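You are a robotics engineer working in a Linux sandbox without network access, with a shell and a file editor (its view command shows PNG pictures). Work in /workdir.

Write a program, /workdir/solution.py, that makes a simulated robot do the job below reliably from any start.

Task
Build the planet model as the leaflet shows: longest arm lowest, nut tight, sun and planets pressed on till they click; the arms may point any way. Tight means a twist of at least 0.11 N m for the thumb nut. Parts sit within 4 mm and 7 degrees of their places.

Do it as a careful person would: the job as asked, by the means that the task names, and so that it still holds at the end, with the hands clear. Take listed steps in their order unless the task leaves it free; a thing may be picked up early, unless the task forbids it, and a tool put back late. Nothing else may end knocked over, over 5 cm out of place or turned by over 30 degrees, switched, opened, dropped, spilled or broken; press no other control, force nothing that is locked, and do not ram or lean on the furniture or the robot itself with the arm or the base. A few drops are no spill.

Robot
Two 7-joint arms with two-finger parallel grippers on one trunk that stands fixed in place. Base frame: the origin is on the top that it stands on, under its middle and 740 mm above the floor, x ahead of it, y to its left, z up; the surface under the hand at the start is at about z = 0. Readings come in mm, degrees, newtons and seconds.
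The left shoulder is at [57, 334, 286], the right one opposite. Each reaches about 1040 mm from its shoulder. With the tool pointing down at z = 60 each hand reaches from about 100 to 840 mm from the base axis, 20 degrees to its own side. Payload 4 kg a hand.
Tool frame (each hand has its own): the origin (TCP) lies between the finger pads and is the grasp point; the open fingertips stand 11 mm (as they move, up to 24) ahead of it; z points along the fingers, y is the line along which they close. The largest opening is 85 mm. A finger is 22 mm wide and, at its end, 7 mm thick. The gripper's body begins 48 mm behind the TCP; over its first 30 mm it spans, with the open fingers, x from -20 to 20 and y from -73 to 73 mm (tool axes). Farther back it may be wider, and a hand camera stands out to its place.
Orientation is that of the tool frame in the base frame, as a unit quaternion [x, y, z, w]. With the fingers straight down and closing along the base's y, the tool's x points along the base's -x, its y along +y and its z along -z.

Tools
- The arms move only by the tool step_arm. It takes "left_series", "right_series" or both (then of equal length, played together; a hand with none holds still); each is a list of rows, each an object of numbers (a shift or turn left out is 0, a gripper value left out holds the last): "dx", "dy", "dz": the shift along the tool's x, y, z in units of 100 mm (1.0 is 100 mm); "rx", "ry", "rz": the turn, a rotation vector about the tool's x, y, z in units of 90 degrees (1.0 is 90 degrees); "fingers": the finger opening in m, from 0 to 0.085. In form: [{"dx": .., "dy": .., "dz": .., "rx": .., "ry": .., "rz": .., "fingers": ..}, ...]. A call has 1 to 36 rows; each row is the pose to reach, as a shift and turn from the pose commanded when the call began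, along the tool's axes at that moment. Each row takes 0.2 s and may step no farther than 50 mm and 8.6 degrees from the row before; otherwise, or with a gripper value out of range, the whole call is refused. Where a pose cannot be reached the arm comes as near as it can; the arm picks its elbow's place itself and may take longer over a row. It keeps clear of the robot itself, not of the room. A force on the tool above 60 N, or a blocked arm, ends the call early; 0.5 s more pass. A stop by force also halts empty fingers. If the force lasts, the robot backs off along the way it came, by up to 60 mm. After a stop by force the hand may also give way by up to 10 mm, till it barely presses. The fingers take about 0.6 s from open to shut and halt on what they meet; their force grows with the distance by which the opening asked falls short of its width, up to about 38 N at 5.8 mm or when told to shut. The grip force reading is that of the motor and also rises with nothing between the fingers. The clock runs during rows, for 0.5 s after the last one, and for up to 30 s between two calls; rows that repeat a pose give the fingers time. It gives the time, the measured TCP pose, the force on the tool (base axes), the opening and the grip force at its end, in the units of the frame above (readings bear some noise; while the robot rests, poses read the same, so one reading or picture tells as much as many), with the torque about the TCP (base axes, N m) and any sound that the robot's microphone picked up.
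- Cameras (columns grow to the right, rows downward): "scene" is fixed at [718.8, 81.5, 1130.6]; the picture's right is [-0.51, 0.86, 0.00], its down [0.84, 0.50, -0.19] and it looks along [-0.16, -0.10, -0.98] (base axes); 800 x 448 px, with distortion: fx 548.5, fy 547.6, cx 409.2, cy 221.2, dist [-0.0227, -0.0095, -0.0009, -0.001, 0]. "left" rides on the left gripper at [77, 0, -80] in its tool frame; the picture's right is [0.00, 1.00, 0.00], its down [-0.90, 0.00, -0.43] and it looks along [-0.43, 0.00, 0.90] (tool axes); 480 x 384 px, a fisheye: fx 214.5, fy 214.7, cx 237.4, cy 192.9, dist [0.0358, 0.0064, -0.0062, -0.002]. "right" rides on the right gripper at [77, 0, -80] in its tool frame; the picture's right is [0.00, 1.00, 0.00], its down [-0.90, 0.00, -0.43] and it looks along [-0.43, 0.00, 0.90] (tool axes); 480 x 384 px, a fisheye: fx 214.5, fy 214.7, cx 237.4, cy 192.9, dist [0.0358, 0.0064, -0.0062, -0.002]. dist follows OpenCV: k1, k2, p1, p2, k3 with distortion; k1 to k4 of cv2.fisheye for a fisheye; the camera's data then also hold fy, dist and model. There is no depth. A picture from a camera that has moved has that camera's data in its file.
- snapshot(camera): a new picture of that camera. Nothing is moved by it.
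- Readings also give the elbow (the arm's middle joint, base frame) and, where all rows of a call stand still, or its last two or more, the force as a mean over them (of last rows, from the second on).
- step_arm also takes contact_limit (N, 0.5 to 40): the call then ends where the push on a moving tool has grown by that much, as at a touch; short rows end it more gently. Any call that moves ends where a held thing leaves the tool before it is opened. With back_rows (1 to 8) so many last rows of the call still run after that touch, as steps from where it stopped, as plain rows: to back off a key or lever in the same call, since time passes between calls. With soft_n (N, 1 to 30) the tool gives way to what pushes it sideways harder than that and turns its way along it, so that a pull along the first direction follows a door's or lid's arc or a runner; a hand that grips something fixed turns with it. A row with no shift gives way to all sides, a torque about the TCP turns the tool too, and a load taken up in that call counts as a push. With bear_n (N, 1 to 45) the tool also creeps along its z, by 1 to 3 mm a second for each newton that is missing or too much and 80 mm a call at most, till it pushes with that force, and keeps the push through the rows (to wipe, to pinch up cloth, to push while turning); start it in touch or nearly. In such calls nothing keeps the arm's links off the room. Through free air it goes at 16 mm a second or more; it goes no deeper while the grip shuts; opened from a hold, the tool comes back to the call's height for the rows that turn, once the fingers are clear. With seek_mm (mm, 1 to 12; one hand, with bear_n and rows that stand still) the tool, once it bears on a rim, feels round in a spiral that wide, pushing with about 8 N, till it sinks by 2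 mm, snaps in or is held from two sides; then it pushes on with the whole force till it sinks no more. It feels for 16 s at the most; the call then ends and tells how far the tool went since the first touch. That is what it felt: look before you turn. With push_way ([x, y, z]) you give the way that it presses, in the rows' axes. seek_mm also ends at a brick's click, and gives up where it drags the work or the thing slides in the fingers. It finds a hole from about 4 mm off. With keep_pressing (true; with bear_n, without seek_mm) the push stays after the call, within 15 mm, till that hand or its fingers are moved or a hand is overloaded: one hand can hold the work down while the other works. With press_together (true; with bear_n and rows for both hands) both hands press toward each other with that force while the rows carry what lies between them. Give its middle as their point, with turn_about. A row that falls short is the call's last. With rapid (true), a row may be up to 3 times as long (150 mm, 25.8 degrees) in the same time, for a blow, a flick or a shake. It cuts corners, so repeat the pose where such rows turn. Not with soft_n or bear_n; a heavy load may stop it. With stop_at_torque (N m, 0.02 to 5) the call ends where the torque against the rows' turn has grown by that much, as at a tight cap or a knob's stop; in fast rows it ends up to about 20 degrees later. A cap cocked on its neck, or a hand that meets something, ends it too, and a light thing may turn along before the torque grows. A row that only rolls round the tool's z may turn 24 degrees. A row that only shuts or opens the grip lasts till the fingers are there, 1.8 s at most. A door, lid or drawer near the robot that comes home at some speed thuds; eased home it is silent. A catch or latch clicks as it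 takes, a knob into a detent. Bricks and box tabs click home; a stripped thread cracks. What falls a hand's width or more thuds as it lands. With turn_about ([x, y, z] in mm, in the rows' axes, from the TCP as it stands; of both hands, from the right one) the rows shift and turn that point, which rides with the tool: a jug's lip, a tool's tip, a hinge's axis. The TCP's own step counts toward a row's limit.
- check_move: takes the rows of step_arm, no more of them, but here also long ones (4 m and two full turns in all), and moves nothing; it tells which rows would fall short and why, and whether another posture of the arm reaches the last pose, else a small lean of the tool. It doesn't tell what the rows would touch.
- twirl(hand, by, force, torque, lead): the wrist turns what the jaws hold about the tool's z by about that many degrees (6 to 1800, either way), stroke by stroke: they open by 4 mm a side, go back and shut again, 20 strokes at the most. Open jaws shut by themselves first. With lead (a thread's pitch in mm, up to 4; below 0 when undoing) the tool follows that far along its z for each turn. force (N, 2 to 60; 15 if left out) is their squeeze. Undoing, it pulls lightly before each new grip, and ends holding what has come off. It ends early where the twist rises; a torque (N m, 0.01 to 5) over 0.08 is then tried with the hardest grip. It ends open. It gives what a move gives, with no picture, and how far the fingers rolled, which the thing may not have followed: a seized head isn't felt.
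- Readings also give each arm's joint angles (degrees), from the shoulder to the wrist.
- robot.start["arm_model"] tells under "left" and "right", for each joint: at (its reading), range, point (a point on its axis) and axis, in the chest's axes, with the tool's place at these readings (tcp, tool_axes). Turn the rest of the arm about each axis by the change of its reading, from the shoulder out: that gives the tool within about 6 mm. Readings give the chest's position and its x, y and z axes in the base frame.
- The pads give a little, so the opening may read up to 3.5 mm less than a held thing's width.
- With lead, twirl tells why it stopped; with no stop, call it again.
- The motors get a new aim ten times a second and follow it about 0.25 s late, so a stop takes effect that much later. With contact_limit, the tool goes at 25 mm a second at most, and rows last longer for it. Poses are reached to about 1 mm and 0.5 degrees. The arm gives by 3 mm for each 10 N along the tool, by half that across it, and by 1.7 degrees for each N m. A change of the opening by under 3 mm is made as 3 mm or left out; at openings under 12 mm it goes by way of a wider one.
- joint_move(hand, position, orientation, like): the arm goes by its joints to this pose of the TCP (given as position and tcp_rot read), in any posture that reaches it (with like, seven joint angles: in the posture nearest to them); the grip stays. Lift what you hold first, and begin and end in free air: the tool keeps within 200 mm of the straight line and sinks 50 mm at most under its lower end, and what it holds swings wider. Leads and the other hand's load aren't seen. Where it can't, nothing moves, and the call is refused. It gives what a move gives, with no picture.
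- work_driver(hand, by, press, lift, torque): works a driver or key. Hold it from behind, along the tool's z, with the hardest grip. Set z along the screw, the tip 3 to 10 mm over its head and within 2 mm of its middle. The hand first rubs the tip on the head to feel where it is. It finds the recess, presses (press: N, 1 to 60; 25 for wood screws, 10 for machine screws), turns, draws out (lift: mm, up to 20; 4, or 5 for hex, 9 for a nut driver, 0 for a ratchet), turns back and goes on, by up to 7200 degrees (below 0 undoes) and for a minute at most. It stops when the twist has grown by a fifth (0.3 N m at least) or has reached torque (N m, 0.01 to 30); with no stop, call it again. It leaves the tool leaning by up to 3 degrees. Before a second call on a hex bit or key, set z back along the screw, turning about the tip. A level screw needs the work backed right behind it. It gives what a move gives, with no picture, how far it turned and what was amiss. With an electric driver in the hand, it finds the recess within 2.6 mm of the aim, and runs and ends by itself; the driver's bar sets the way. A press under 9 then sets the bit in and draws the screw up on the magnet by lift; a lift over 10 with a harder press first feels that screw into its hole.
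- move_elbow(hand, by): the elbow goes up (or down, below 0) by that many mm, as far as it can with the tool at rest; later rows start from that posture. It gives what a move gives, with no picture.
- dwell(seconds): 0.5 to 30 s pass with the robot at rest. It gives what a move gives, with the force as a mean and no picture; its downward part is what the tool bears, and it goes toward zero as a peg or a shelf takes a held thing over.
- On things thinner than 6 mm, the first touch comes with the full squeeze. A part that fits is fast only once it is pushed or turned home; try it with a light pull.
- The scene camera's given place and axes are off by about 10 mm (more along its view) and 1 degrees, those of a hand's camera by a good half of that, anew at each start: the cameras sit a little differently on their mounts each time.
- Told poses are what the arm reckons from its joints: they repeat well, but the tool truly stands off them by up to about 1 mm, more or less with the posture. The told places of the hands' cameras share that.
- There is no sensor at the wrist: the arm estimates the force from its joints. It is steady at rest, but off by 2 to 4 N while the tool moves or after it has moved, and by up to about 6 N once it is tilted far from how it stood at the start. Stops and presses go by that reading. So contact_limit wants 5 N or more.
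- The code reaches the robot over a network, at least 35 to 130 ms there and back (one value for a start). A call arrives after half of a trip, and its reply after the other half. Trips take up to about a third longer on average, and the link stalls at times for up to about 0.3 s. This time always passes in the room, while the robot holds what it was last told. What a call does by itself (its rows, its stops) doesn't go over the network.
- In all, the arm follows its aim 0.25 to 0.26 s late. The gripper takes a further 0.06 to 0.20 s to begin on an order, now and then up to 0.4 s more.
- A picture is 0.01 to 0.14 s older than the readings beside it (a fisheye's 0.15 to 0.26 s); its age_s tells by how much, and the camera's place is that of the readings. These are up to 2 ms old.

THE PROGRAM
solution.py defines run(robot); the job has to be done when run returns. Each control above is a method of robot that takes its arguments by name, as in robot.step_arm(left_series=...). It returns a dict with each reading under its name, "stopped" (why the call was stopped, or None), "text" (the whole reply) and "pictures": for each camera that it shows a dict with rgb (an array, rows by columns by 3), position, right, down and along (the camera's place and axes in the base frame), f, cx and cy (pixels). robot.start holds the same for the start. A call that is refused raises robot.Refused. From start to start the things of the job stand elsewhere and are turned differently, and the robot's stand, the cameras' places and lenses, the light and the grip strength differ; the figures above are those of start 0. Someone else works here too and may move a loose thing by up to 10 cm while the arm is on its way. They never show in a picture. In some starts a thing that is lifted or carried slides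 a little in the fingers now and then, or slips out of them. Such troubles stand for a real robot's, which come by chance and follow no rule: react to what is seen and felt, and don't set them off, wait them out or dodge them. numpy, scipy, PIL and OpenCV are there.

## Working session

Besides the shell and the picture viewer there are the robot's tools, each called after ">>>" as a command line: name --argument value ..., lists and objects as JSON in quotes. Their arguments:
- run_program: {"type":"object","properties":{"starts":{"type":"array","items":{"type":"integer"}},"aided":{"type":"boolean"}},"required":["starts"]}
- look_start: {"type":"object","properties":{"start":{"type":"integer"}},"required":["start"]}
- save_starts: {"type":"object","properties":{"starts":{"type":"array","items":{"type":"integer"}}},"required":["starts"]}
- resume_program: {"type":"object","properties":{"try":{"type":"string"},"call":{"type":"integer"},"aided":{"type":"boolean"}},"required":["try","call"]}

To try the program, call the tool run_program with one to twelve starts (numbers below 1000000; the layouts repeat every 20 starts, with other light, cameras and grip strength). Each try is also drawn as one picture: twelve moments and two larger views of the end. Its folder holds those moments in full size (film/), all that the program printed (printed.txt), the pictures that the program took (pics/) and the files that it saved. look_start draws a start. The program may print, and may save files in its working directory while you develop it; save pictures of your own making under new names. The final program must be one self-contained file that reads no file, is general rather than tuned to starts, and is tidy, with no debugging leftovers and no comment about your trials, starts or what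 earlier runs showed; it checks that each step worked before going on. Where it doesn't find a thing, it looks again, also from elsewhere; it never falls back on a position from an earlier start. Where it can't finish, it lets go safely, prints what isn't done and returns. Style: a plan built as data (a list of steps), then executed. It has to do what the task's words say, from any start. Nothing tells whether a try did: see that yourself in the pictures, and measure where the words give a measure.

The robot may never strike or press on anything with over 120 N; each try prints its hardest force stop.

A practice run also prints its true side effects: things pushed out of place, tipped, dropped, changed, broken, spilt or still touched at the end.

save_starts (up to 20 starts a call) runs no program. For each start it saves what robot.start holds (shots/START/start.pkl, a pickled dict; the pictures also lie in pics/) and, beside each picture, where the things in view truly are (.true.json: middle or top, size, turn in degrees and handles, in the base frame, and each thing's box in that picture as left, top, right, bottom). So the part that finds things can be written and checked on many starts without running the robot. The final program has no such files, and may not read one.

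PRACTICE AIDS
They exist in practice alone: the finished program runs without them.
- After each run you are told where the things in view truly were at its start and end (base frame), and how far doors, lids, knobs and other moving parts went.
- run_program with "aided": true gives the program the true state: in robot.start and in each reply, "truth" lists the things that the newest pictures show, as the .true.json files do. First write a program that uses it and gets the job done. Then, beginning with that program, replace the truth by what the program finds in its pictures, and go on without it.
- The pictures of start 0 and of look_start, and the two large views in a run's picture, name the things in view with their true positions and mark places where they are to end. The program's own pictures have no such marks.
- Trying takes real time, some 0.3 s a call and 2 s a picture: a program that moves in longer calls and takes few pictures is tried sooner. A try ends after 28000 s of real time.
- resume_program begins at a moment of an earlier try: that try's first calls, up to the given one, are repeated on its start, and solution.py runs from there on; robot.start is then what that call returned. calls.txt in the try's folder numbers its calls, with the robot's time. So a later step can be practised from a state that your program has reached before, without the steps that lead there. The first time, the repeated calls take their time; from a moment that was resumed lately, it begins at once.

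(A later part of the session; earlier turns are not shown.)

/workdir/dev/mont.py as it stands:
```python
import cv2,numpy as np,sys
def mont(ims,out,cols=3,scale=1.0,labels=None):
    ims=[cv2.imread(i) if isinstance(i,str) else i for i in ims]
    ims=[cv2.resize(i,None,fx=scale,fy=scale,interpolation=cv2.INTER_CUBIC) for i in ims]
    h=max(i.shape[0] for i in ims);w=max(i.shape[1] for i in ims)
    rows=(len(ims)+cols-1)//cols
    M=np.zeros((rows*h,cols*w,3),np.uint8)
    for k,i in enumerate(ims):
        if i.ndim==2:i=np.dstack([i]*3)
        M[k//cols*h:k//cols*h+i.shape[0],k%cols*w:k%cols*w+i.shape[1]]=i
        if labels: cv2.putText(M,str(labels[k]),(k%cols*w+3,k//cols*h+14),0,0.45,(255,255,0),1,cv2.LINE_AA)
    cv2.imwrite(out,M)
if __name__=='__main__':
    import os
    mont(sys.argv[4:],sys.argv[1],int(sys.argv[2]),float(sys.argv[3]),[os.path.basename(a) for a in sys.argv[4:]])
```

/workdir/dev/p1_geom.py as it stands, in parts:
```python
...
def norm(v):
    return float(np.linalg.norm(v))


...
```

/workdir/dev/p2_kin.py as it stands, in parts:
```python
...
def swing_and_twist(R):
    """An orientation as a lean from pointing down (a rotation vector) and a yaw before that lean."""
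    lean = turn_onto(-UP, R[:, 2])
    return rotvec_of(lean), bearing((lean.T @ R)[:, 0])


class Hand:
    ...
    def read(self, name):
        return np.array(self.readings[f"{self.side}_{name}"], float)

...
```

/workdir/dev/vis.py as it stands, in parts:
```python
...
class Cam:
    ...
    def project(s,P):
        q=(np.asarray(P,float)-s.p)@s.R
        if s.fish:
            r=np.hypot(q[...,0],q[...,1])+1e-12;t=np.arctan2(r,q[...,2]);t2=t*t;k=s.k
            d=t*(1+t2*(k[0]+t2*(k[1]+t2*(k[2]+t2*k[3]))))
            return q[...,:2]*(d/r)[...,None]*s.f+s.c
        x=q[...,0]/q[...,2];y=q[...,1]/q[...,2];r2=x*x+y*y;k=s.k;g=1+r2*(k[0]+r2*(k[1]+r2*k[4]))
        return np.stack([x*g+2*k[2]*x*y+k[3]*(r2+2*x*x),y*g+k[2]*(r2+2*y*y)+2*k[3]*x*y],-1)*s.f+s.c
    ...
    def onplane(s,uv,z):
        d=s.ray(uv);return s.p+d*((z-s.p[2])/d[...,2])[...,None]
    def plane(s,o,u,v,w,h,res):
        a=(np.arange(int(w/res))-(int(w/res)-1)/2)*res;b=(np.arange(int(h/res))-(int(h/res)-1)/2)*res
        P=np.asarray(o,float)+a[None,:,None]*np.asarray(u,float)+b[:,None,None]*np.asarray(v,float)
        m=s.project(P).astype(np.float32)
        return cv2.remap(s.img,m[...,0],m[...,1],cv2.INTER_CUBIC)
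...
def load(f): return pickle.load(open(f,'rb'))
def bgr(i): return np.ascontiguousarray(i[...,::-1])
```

View /tmp/a.png

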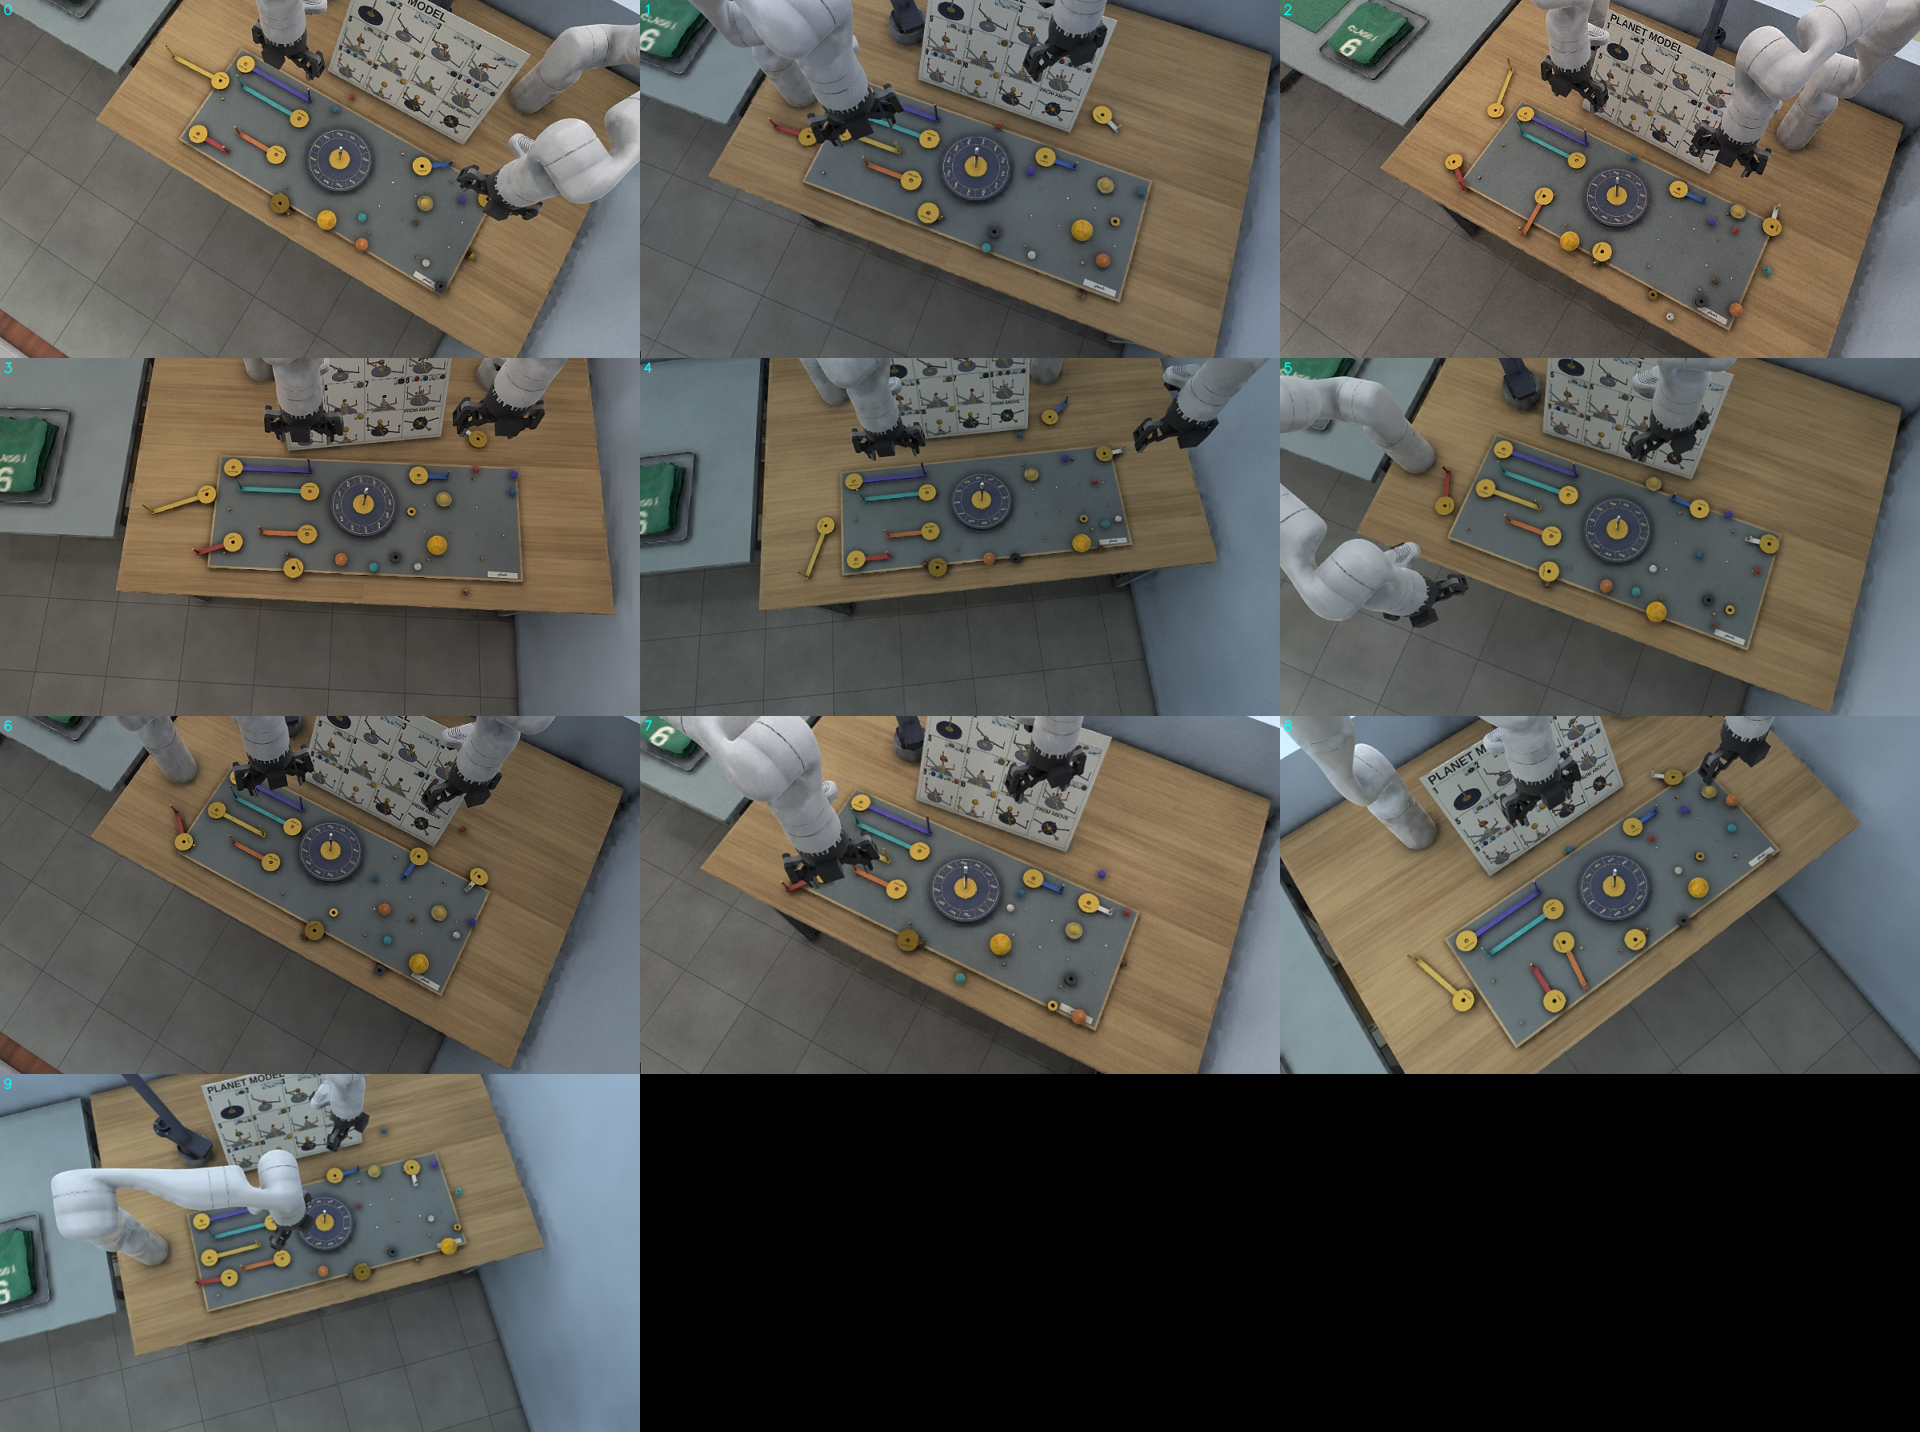

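View /tmp/b.png

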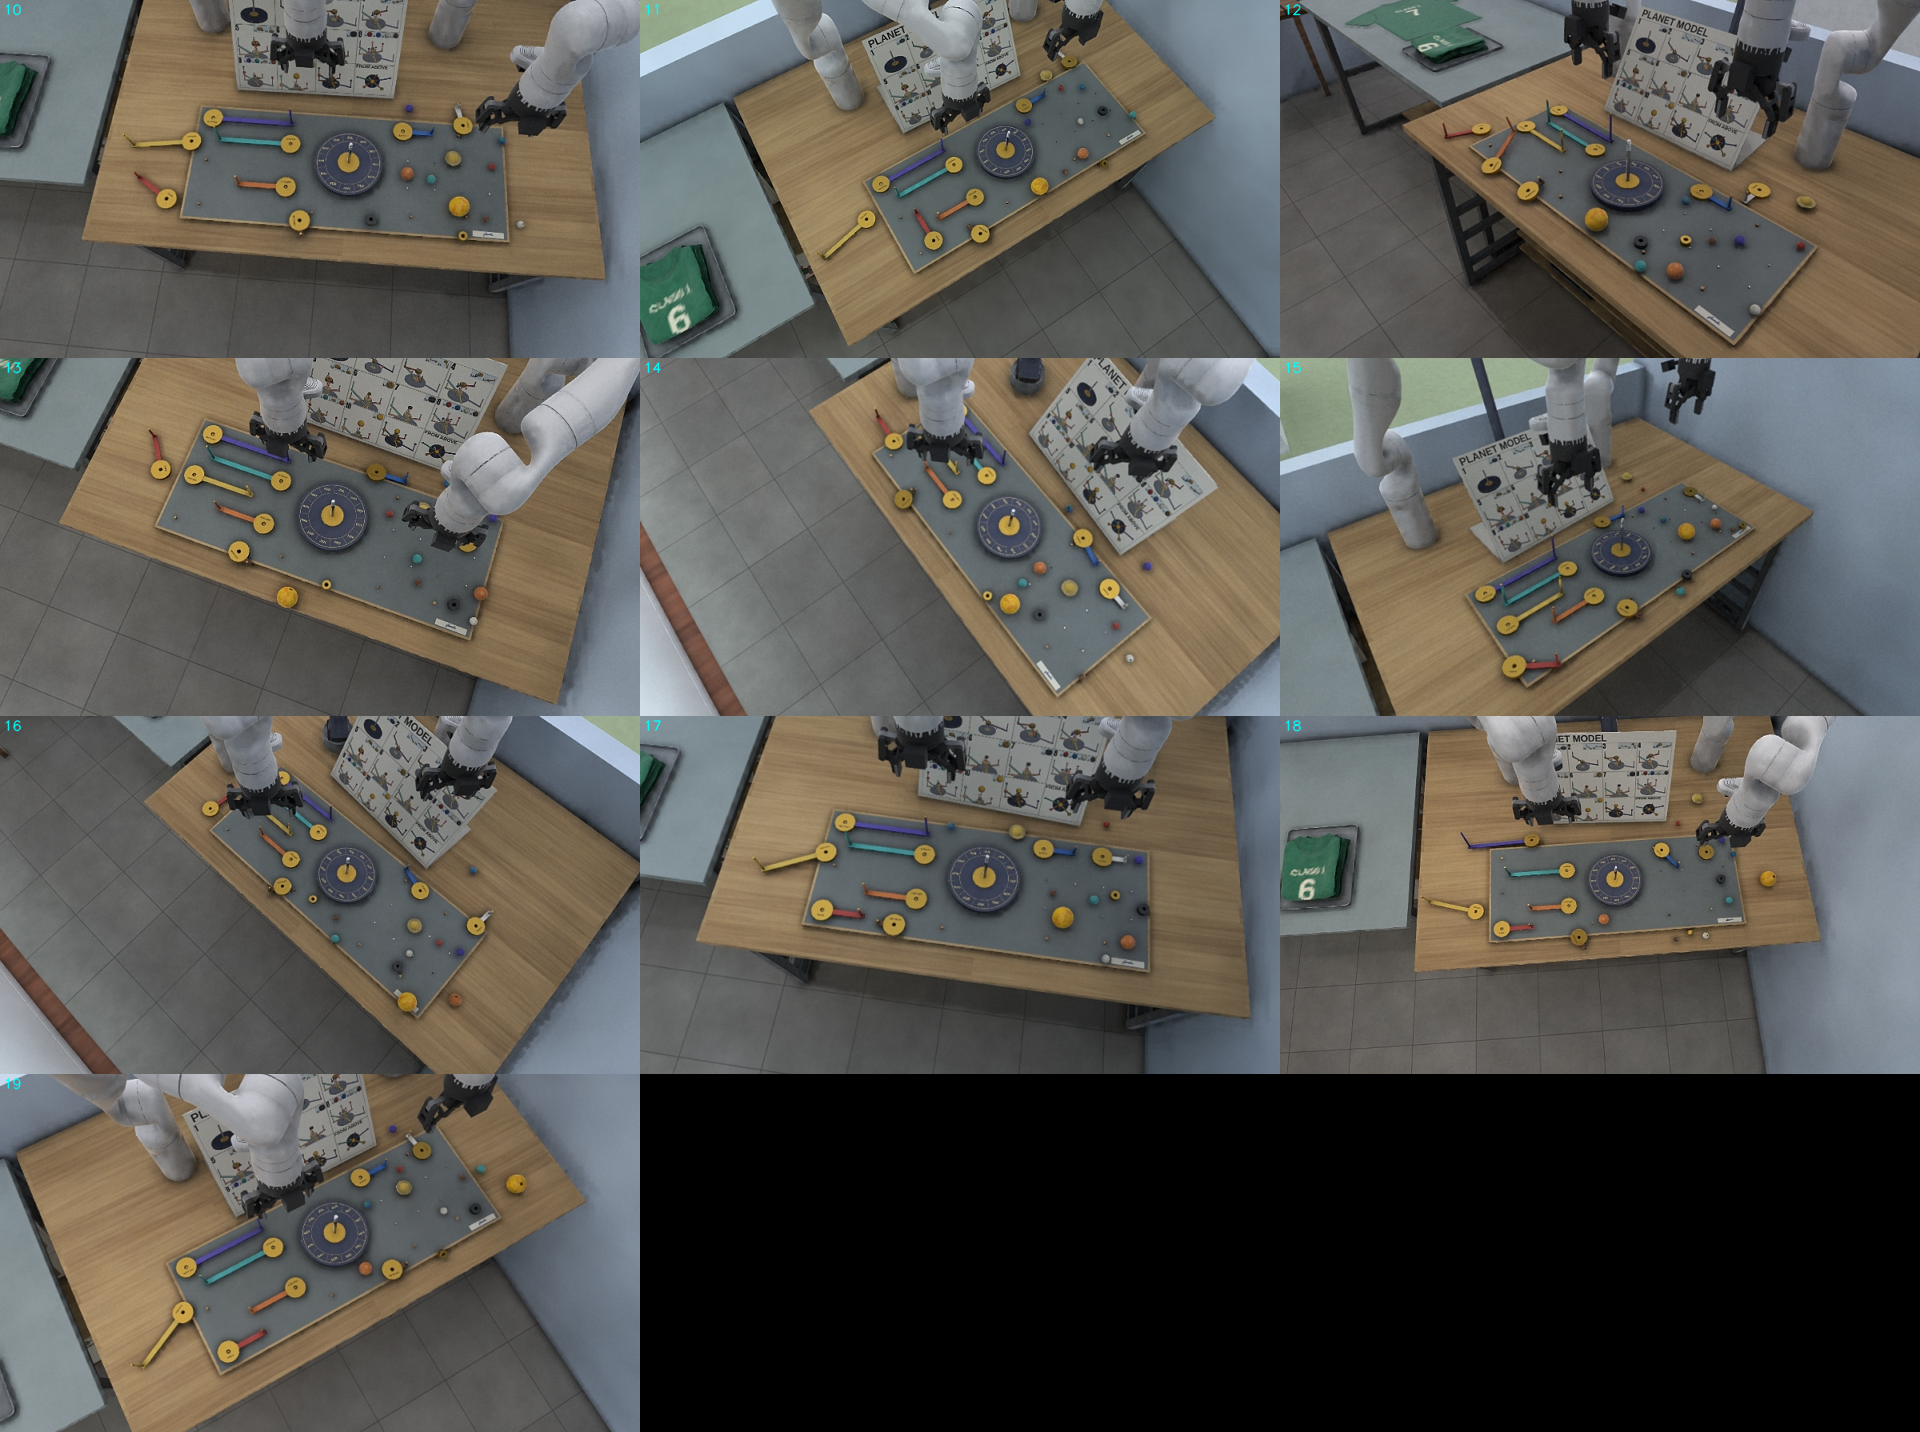

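```bash
cd /workdir/dev; python3 - <<'EOF'
import pickle,json,numpy as np
exec(open('p1_geom.py').read());exec(open('p2_kin.py').read())
for s in range(20):
    S=pickle.load(open(f'../shots/{s}/start.pkl','rb'));T=json.load(open(f'../shots/{s}/pics/000_scene.true.json'))['things']
    b=T[0]
    o=f"{s} base {b['centre'][:2]} {b['yaw']:.0f}"
    for side in('left','right'):
        R=Rotation.from_quat(S[side+'_tcp_rot']).as_matrix();l,y=swing_and_twist(R)
        o+=f" | {np.round(S[side+'_position']).astype(int)} l{norm(l):.0f} y{y:.0f} {np.round(S[side+'_joint angles']).astype(int)}"
    print(o)
print(S['pictures']['scene'].keys(),S['arm_model']['left']['range'])
EOF
```

```text
0 base [480.0, -20.0] 90 | [459 290 298] l0 y180 [-39  26 -66  91  24  79 150] | [ 425 -175  320] l0 y180 [-10  17 -45  89  12  79 145]
1 base [447.0, -1.0] -40 | [427 170 330] l0 y180 [-17  21 -58  87  18  82 139] | [ 413 -203  350] l0 y180 [-14  12 -42  88   8  83 152]
2 base [480.0, -20.0] 90 | [420 187 325] l0 y180 [ -6  14 -34  90   8  78 150] | [ 434 -150  328] l0 y180 [ -4  19 -41  84  13  81 142]
3 base [469.0, -29.0] -173 | [423 181 358] l0 y-180 [ -1  13 -30  84   6  85 151] | [ 430 -164  316] l0 y180 [ -8  19 -44  88  13  79 143]
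4 base [480.0, 80.0] 90 | [513 450 325] l0 y180 [  18   28   55   77  -22   86 -145] | [ 445 -114  281] l0 y180 [  5  24 -35  86  14  74 138]
5 base [467.0, 71.0] 45 | [424 178 335] l0 y180 [ -2  14 -31  87   7  81 150] | [ 499 -336  244] l0 y180 [-37  32 -57  91  28  72 155]
6 base [426.0, 11.0] 44 | [477 261 278] l0 y-180 [-36  39 -80  90  39  84 133] | [366 -83 327] l0 y180 [ 26  12 -15  89   3  79 138]
7 base [467.0, 0.0] 45 | [429 165 296] l0 y180 [  0  17 -32  91   9  74 147] | [ 489 -236  311] l0 y180 [-26  30 -64  82  27  84 143]
8 base [480.0, -20.0] 90 | [484 248 301] l0 y180 [-21  24 -47  86  18  78 152] | [364 -94 348] l0 y-180 [ 22  11 -19  87   4  82 139]
9 base [467.0, 0.0] 45 | [426 173 269] l0 y180 [ -6  19 -39  96  13  70 144] | [ 445 -114  306] l0 y180 [  6  22 -35  83  13  79 139]
10 base [480.0, 80.0] 90 | [498 372 306] l0 y180 [  25   22   45   85  -15   79 -159] | [376 -22 275] l0 y180 [ 42  20  -3  88   1  72 135]
11 base [480.0, -20.0] 90 | [427 170 303] l0 y180 [  1  16 -29  91   8  75 148] | [ 438 -141  255] l0 y180 [  0  22 -37  93  14  69 140]
12 base [480.0, 80.0] 90 | [446 311 278] l0 y180 [-46  29 -74  96  29  77 147] | [456 -57 256] l0 y180 [ 20  28 -22  82  11  72 136]
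13 base [480.0, -20.0] 90 | [507 196 255] l0 y180 [-11  30 -45  85  22  74 144] | [ 442 -126  252] l0 y180 [  2  24 -37  92  15  69 138]
14 base [467.0, 0.0] 45 | [418 191 318] l0 y180 [-25  21 -65  91  19  80 139] | [ 433 -156  301] l0 y180 [ -4  19 -39  89  12  76 143]
15 base [480.0, 80.0] 90 | [440 320 339] l0 y180 [-39  16 -53  89  13  82 166] | [456 -54 268] l0 y180 [ 23  27 -18  80   8  74 138]
16 base [467.0, 0.0] 45 | [413 202 348] l0 y180 [-32  24 -77  88  24  87 135] | [ 427 -173  328] l0 y180 [-15  20 -53  87  16  81 141]
17 base [480.0, -20.0] 90 | [424 177 289] l0 y180 [  0  16 -29  94   8  72 149] | [ 434 -153  346] l0 y-180 [ -4  18 -41  82  12  84 143]
18 base [480.0, -20.0] 90 | [491 233 320] l0 y180 [-27  33 -69  80  31  87 140] | [ 426 -175  356] l0 y-180 [-17  19 -56  83  16  86 141]
19 base [430.0, -70.0] 90 | [426 172 355] l0 y180 [  4  13 -25  84   6  84 151] | [ 424 -180  342] l0 y-180 [-20  20 -59  86  17  84 141]
dict_keys(['position', 'right', 'down', 'along', 'f', 'cx', 'cy', 'fy', 'dist', 'model', 'age_s', 'rgb']) [[-175.0, 175.0], [-126.0, 126.0], [-175.0, 175.0], [2.0, 145.0], [-175.0, 175.0], [-117.0, 117.0], [-175.0, 175.0]]
```

```bash
cd /workdir/dev; cat > /tmp/v.py <<'EOF'
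import sys;sys.path.insert(0,'/workdir/dev')
from vis import *
import json
ims=[]
for s in (0,1,2,4,5,6,9,14,16,18,19,11):
    S=load(f'../shots/{s}/start.pkl');T=json.load(open(f'../shots/{s}/pics/000_scene.true.json'))['things']
    C=Cam(S['pictures']['scene'])
    rot=s in(1,5,6,7,9,14,16)
    a=np.radians(-45 if rot else 0);f=np.array([np.cos(a),np.sin(a),0]);u=np.array([-np.sin(a),np.cos(a),0])
    B=np.array({4:[480,80,0],5:[467,71,0]}.get(s,[467,0,0] if rot else [480,-20,0]),float)
    # shift so that the true base lies where it shows
    b=T[0];bx=b['box'];seen=C.onplane([(bx[0]+bx[2])/2,(bx[1]+bx[3])/2],17)
    im=bgr(C.plane(B+(seen-[*b['centre'][:2],17])-f*150,u,f,1400,1000,2.2))
    for k in range(-600,601,100):
        x=int((k+700)/2.2);cv2.line(im,(x,0),(x,500),(0,255,0) if k else (0,0,255),1)
    for k in range(-600,301,100):
        y=int((k+650)/2.2);cv2.line(im,(0,y),(700,y),(0,255,0) if k else (0,0,255),1)
    ims.append(im)
mont(ims,'/tmp/a.png',3,1,(0,1,2,4,5,6,9,14,16,18,19,11))
EOF
python3 /tmp/v.py
```

```text
(no output)
```

View /tmp/a.png

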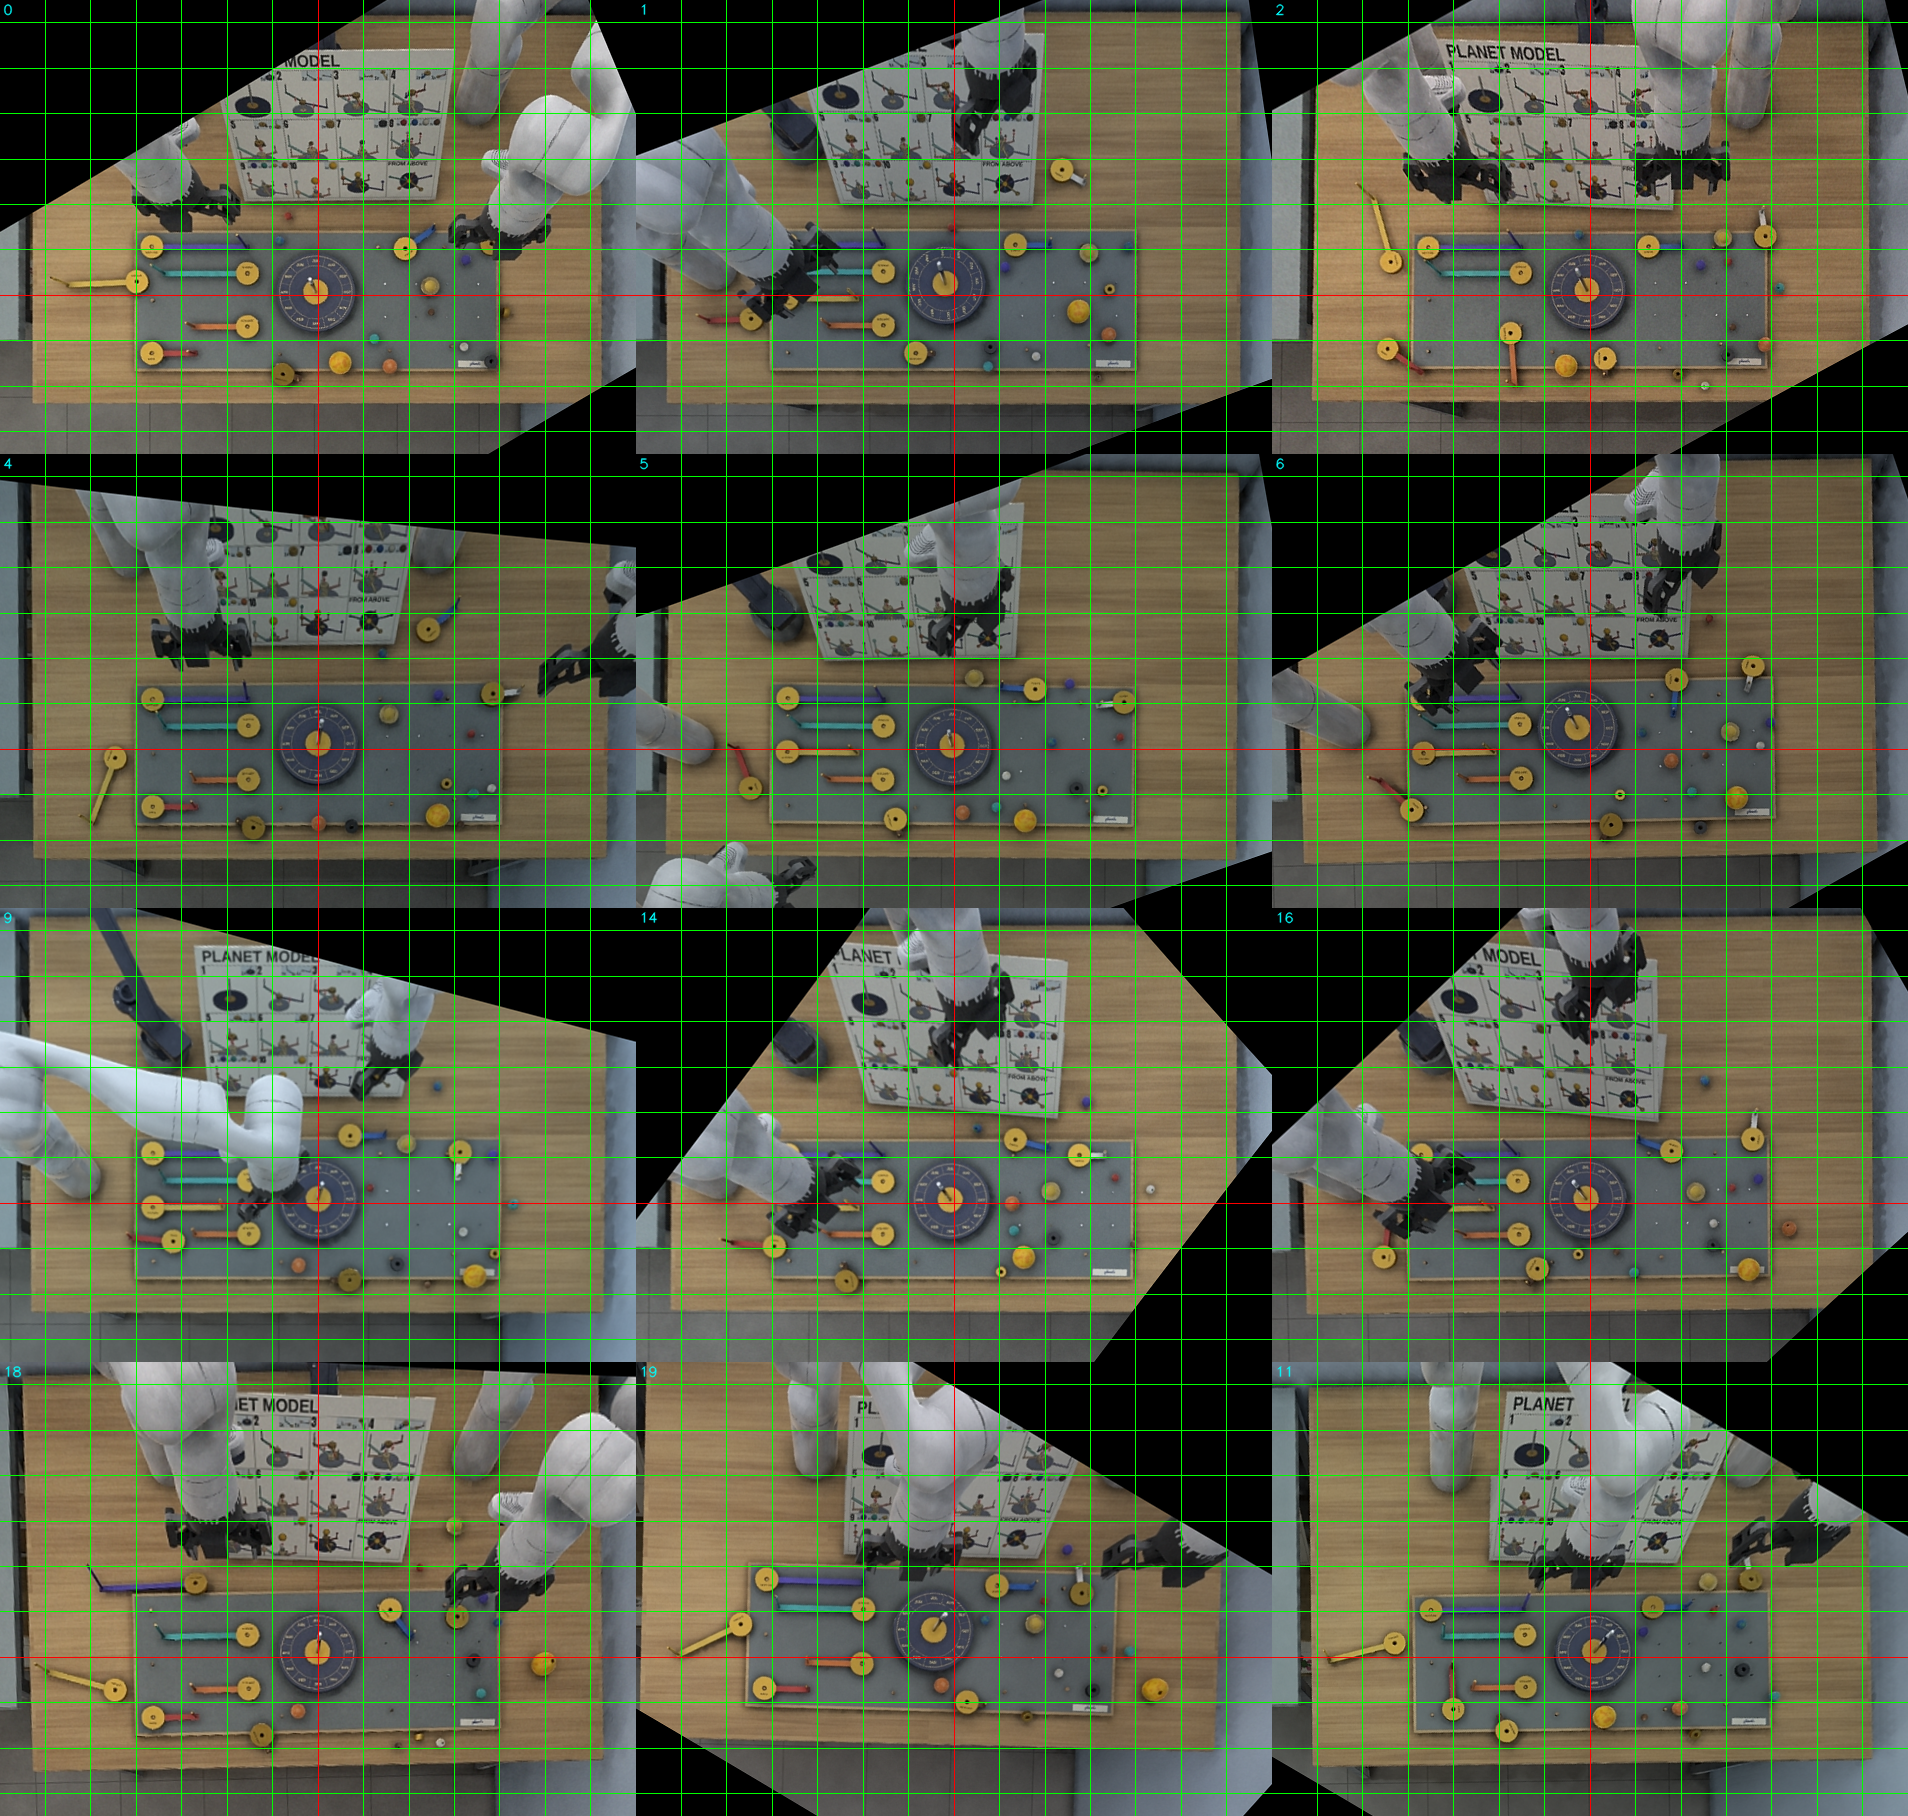

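```bash
cd /workdir/dev; python3 - <<'EOF'
from vis import *
import glob
ims=[]
for f in ['../runs/016_start0/sat_own.pkl','../runs/016_start0/sat_under.pkl','../runs/009_start0/merc_after.pkl']:
    p=load(f);im=cv2.resize(bgr(p['rgb']),None,fx=2,fy=2,interpolation=cv2.INTER_CUBIC)
    for k in range(0,480,40): cv2.line(im,(2*k,0),(2*k,10),(0,0,255));cv2.putText(im,str(k),(2*k,22),0,.4,(0,0,255))
    for k in range(0,384,40): cv2.line(im,(0,2*k),(10,2*k),(0,0,255));cv2.putText(im,str(k),(12,2*k),0,.4,(0,0,255))
    C=Cam(p,np.array([2.54,-5.43,-13.13,0.25,0.28,-0.1]) if 'under' in f or 'merc' in f else np.array([-1.46,4.22,9.54,0.73,-0.41,-0.86]))
    for h,b,col in ((250,150,(0,255,0)),):
        P=np.array([[270,-190,0],[270,240,0],[270-b,240,h],[270-b,-190,h],[270,-190,0]],float)
        Q=np.concatenate([np.linspace(P[i],P[i+1],30) for i in range(4)])
        for u in C.project(Q): cv2.circle(im,tuple((u*2+.5).astype(int)),2,col,-1)
    ims.append(im)
mont(ims[:2],'/tmp/a.png',2)
EOF
```

```text
(no output)
```

View /tmp/a.png

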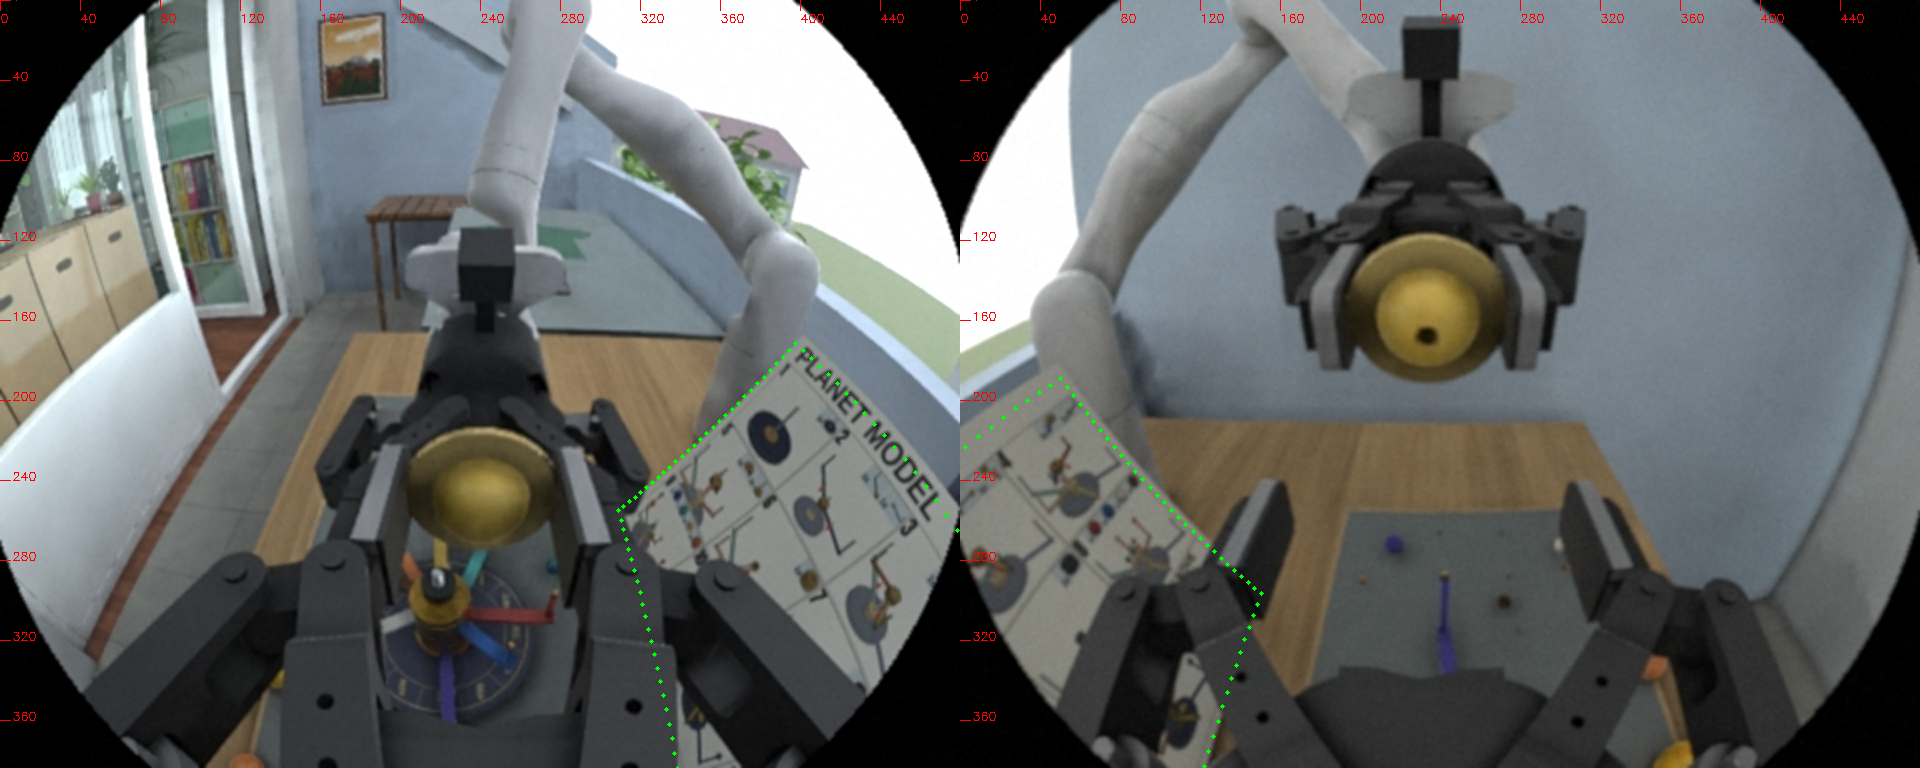

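```bash
cd /workdir/dev; cat > /tmp/v.py <<'EOF'
import sys;sys.path.insert(0,'/workdir/dev')
from vis import *
import json
def tone(c):
    l=np.log(c+6.);return np.array([l.mean(-1),l[...,0]-l[...,1],l[...,2]-l[...,1]]).T
ims=[]
for s in range(20):
    S=load(f'../shots/{s}/start.pkl');T=json.load(open(f'../shots/{s}/pics/000_scene.true.json'))['things']
    b=np.array(T[0]['centre']);o=f'{s:2d}'
    rot=s in(1,5,6,7,9,14,16);a=np.radians(-45 if rot else 0);f=np.array([np.cos(a),np.sin(a),0]);u=np.array([-np.sin(a),np.cos(a),0])
    for side in('left','right'):
        C=Cam(S['pictures'][side])
        def col(P):
            uv=C.project(P).round().astype(int);ok=(uv[:,1]>0)&(uv[:,1]<230)&(np.hypot(*(uv-C.c).T)<225)
            return np.median(C.img[uv[ok,1],uv[ok,0]].astype(float),0) if ok.sum()>5 else np.full(3,np.nan)
        ph=np.radians(np.arange(0,360,3));ring=lambda r,z:np.c_[b[0]+r*np.cos(ph),b[1]+r*np.sin(ph),np.full(len(ph),z)]
        m=tone(col(ring(115,8)));d=tone(col(ring(45,25)));br=tone(col(ring(15,28)))
        w=tone(col(np.array([b*[1,1,0]+f*205+u*k for k in range(-300,300,10)])))
        o+=' | '+' '.join('[%5.2f %5.2f %5.2f]'%tuple(x) for x in (m,d-m,br-m,w-m))
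    print(o)
    if s%2==0: ims.append(bgr(S['pictures']['right' if s%4 else 'left']['rgb']))
mont(ims,'/tmp/a.png',5,.75)
EOF
python3 /tmp/v.py
```

```text
 0 | [ 4.72 -0.07  0.02] [-0.28 -0.02  0.20] [ 0.15  0.26 -0.73] [  nan   nan   nan] | [ 4.62 -0.05 -0.02] [-0.37 -0.02  0.23] [-0.09  0.26 -0.69] [  nan   nan   nan]
 1 | [ 4.62 -0.07  0.02] [-0.37 -0.04  0.25] [-0.14  0.27 -0.80] [ 0.12  0.23 -0.29] | [ 4.52 -0.07  0.02] [-0.34 -0.04  0.22] [ 0.04  0.27 -0.74] [ 0.09  0.25 -0.31]
 2 | [ 4.51 -0.06  0.00] [-0.32 -0.03  0.22] [ 0.05  0.28 -0.80] [  nan   nan   nan] | [ 4.59 -0.04 -0.02] [-0.41 -0.03  0.26] [-0.07  0.27 -0.79] [  nan   nan   nan]
 3 | [ 4.52 -0.06  0.01] [-0.30 -0.03  0.21] [ 0.09  0.26 -0.82] [ 0.14  0.25 -0.32] | [ 4.54 -0.09  0.01] [-0.39 -0.02  0.27] [ 0.00  0.29 -0.80] [  nan   nan   nan]
 4 | [ 4.55 -0.05  0.02] [-0.27 -0.01  0.23] [ 0.17  0.27 -0.80] [ 0.09  0.25 -0.31] | [ 4.56 -0.07  0.01] [-0.41 -0.03  0.26] [-0.15  0.27 -0.76] [  nan   nan   nan]
 5 | [ 4.70 -0.08  0.04] [-0.34 -0.04  0.22] [-0.03  0.27 -0.80] [ 0.08  0.26 -0.30] | [ 4.63 -0.06  0.02] [-0.32 -0.04  0.22] [-0.04  0.22 -0.59] [ 0.05  0.24 -0.31]
 6 | [ 4.48 -0.08  0.03] [-0.39 -0.05  0.25] [-0.15  0.24 -0.81] [ 0.08 -0.01 -0.03] | [ 4.52 -0.05 -0.01] [-0.36 -0.03  0.26] [ 0.06  0.29 -0.75] [ 0.10  0.24 -0.28]
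 7 | [ 4.63 -0.09  0.02] [-0.42 -0.04  0.28] [-0.19  0.27 -0.82] [ 0.08  0.24 -0.30] | [ 4.74 -0.06  0.02] [-0.31 -0.02  0.22] [ 0.04  0.26 -0.74] [-0.04  0.22 -0.30]
 8 | [ 4.49 -0.07  0.01] [-0.27 -0.01  0.22] [ 0.18  0.27 -0.81] [ 0.15  0.24 -0.30] | [ 4.53 -0.07  0.05] [-0.44 -0.06  0.25] [-0.16  0.29 -0.79] [  nan   nan   nan]
 9 | [ 4.39 -0.10  0.05] [-0.42 -0.03  0.25] [-0.24  0.25 -0.73] [ 0.15  0.23 -0.32] | [ 4.65 -0.04  0.00] [-0.33 -0.01  0.22] [ 0.12  0.26 -0.76] [ 0.13  0.24 -0.31]
10 | [ 4.55 -0.06  0.02] [-0.29 -0.01  0.18] [ 0.18  0.25 -0.74] [ 0.16  0.25 -0.32] | [ 4.46 -0.08  0.04] [-0.42 -0.06  0.27] [-0.17  0.27 -0.82] [  nan   nan   nan]
11 | [ 4.48 -0.06  0.02] [-0.30 -0.02  0.21] [ 0.09  0.28 -0.81] [  nan   nan   nan] | [ 4.44  0.06 -0.06] [-0.41 -0.02  0.25] [-0.06  0.26 -0.78] [  nan   nan   nan]
12 | [ 4.49 -0.06  0.01] [-0.30 -0.00  0.24] [ 0.10  0.27 -0.80] [  nan   nan   nan] | [ 4.46 -0.08  0.04] [-0.41 -0.03  0.27] [-0.04  0.28 -0.81] [  nan   nan   nan]
13 | [ 4.66 -0.05 -0.01] [-0.30 -0.01  0.21] [ 0.14  0.27 -0.79] [ 0.16  0.25 -0.29] | [ 4.56 -0.06  0.02] [-0.43 -0.03  0.27] [-0.10  0.29 -0.79] [  nan   nan   nan]
14 | [ 4.48 -0.08  0.02] [-0.43 -0.04  0.27] [-0.24  0.28 -0.83] [ 0.10  0.24 -0.33] | [ 4.60 -0.08  0.03] [-0.36 -0.03  0.22] [ 0.05  0.25 -0.65] [ 0.06  0.25 -0.33]
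15 | [ 4.55 -0.05  0.01] [-0.29  0.01  0.22] [ 0.10  0.28 -0.68] [  nan   nan   nan] | [ 4.49 -0.05  0.02] [-0.41 -0.03  0.23] [-0.03  0.28 -0.80] [  nan   nan   nan]
16 | [ 4.50 -0.08  0.03] [-0.42 -0.03  0.24] [-0.23  0.27 -0.80] [ 0.09  0.24 -0.31] | [ 4.42 -0.05  0.02] [-0.37 -0.04  0.23] [ 0.03  0.26 -0.76] [ 0.04  0.24 -0.32]
17 | [ 4.56 -0.08  0.03] [-0.34 -0.03  0.23] [ 0.03  0.28 -0.80] [  nan   nan   nan] | [ 4.39 -0.05  0.05] [-0.40 -0.05  0.25] [-0.01  0.27 -0.81] [  nan   nan   nan]
18 | [ 4.15 -0.10  0.03] [-0.30  0.00  0.21] [ 0.05  0.22 -0.67] [ 0.16  0.26 -0.33] | [ 4.63 -0.08  0.00] [-0.41 -0.03  0.26] [-0.05  0.29 -0.78] [  nan   nan   nan]
19 | [ 4.62 -0.06  0.01] [-0.28 -0.01  0.21] [ 0.14  0.27 -0.76] [ 0.16  0.24 -0.30] | [ 4.46 -0.08  0.03] [-0.35 -0.01  0.25] [ 0.09  0.28 -0.79] [ 0.14  0.26 -0.31]
```

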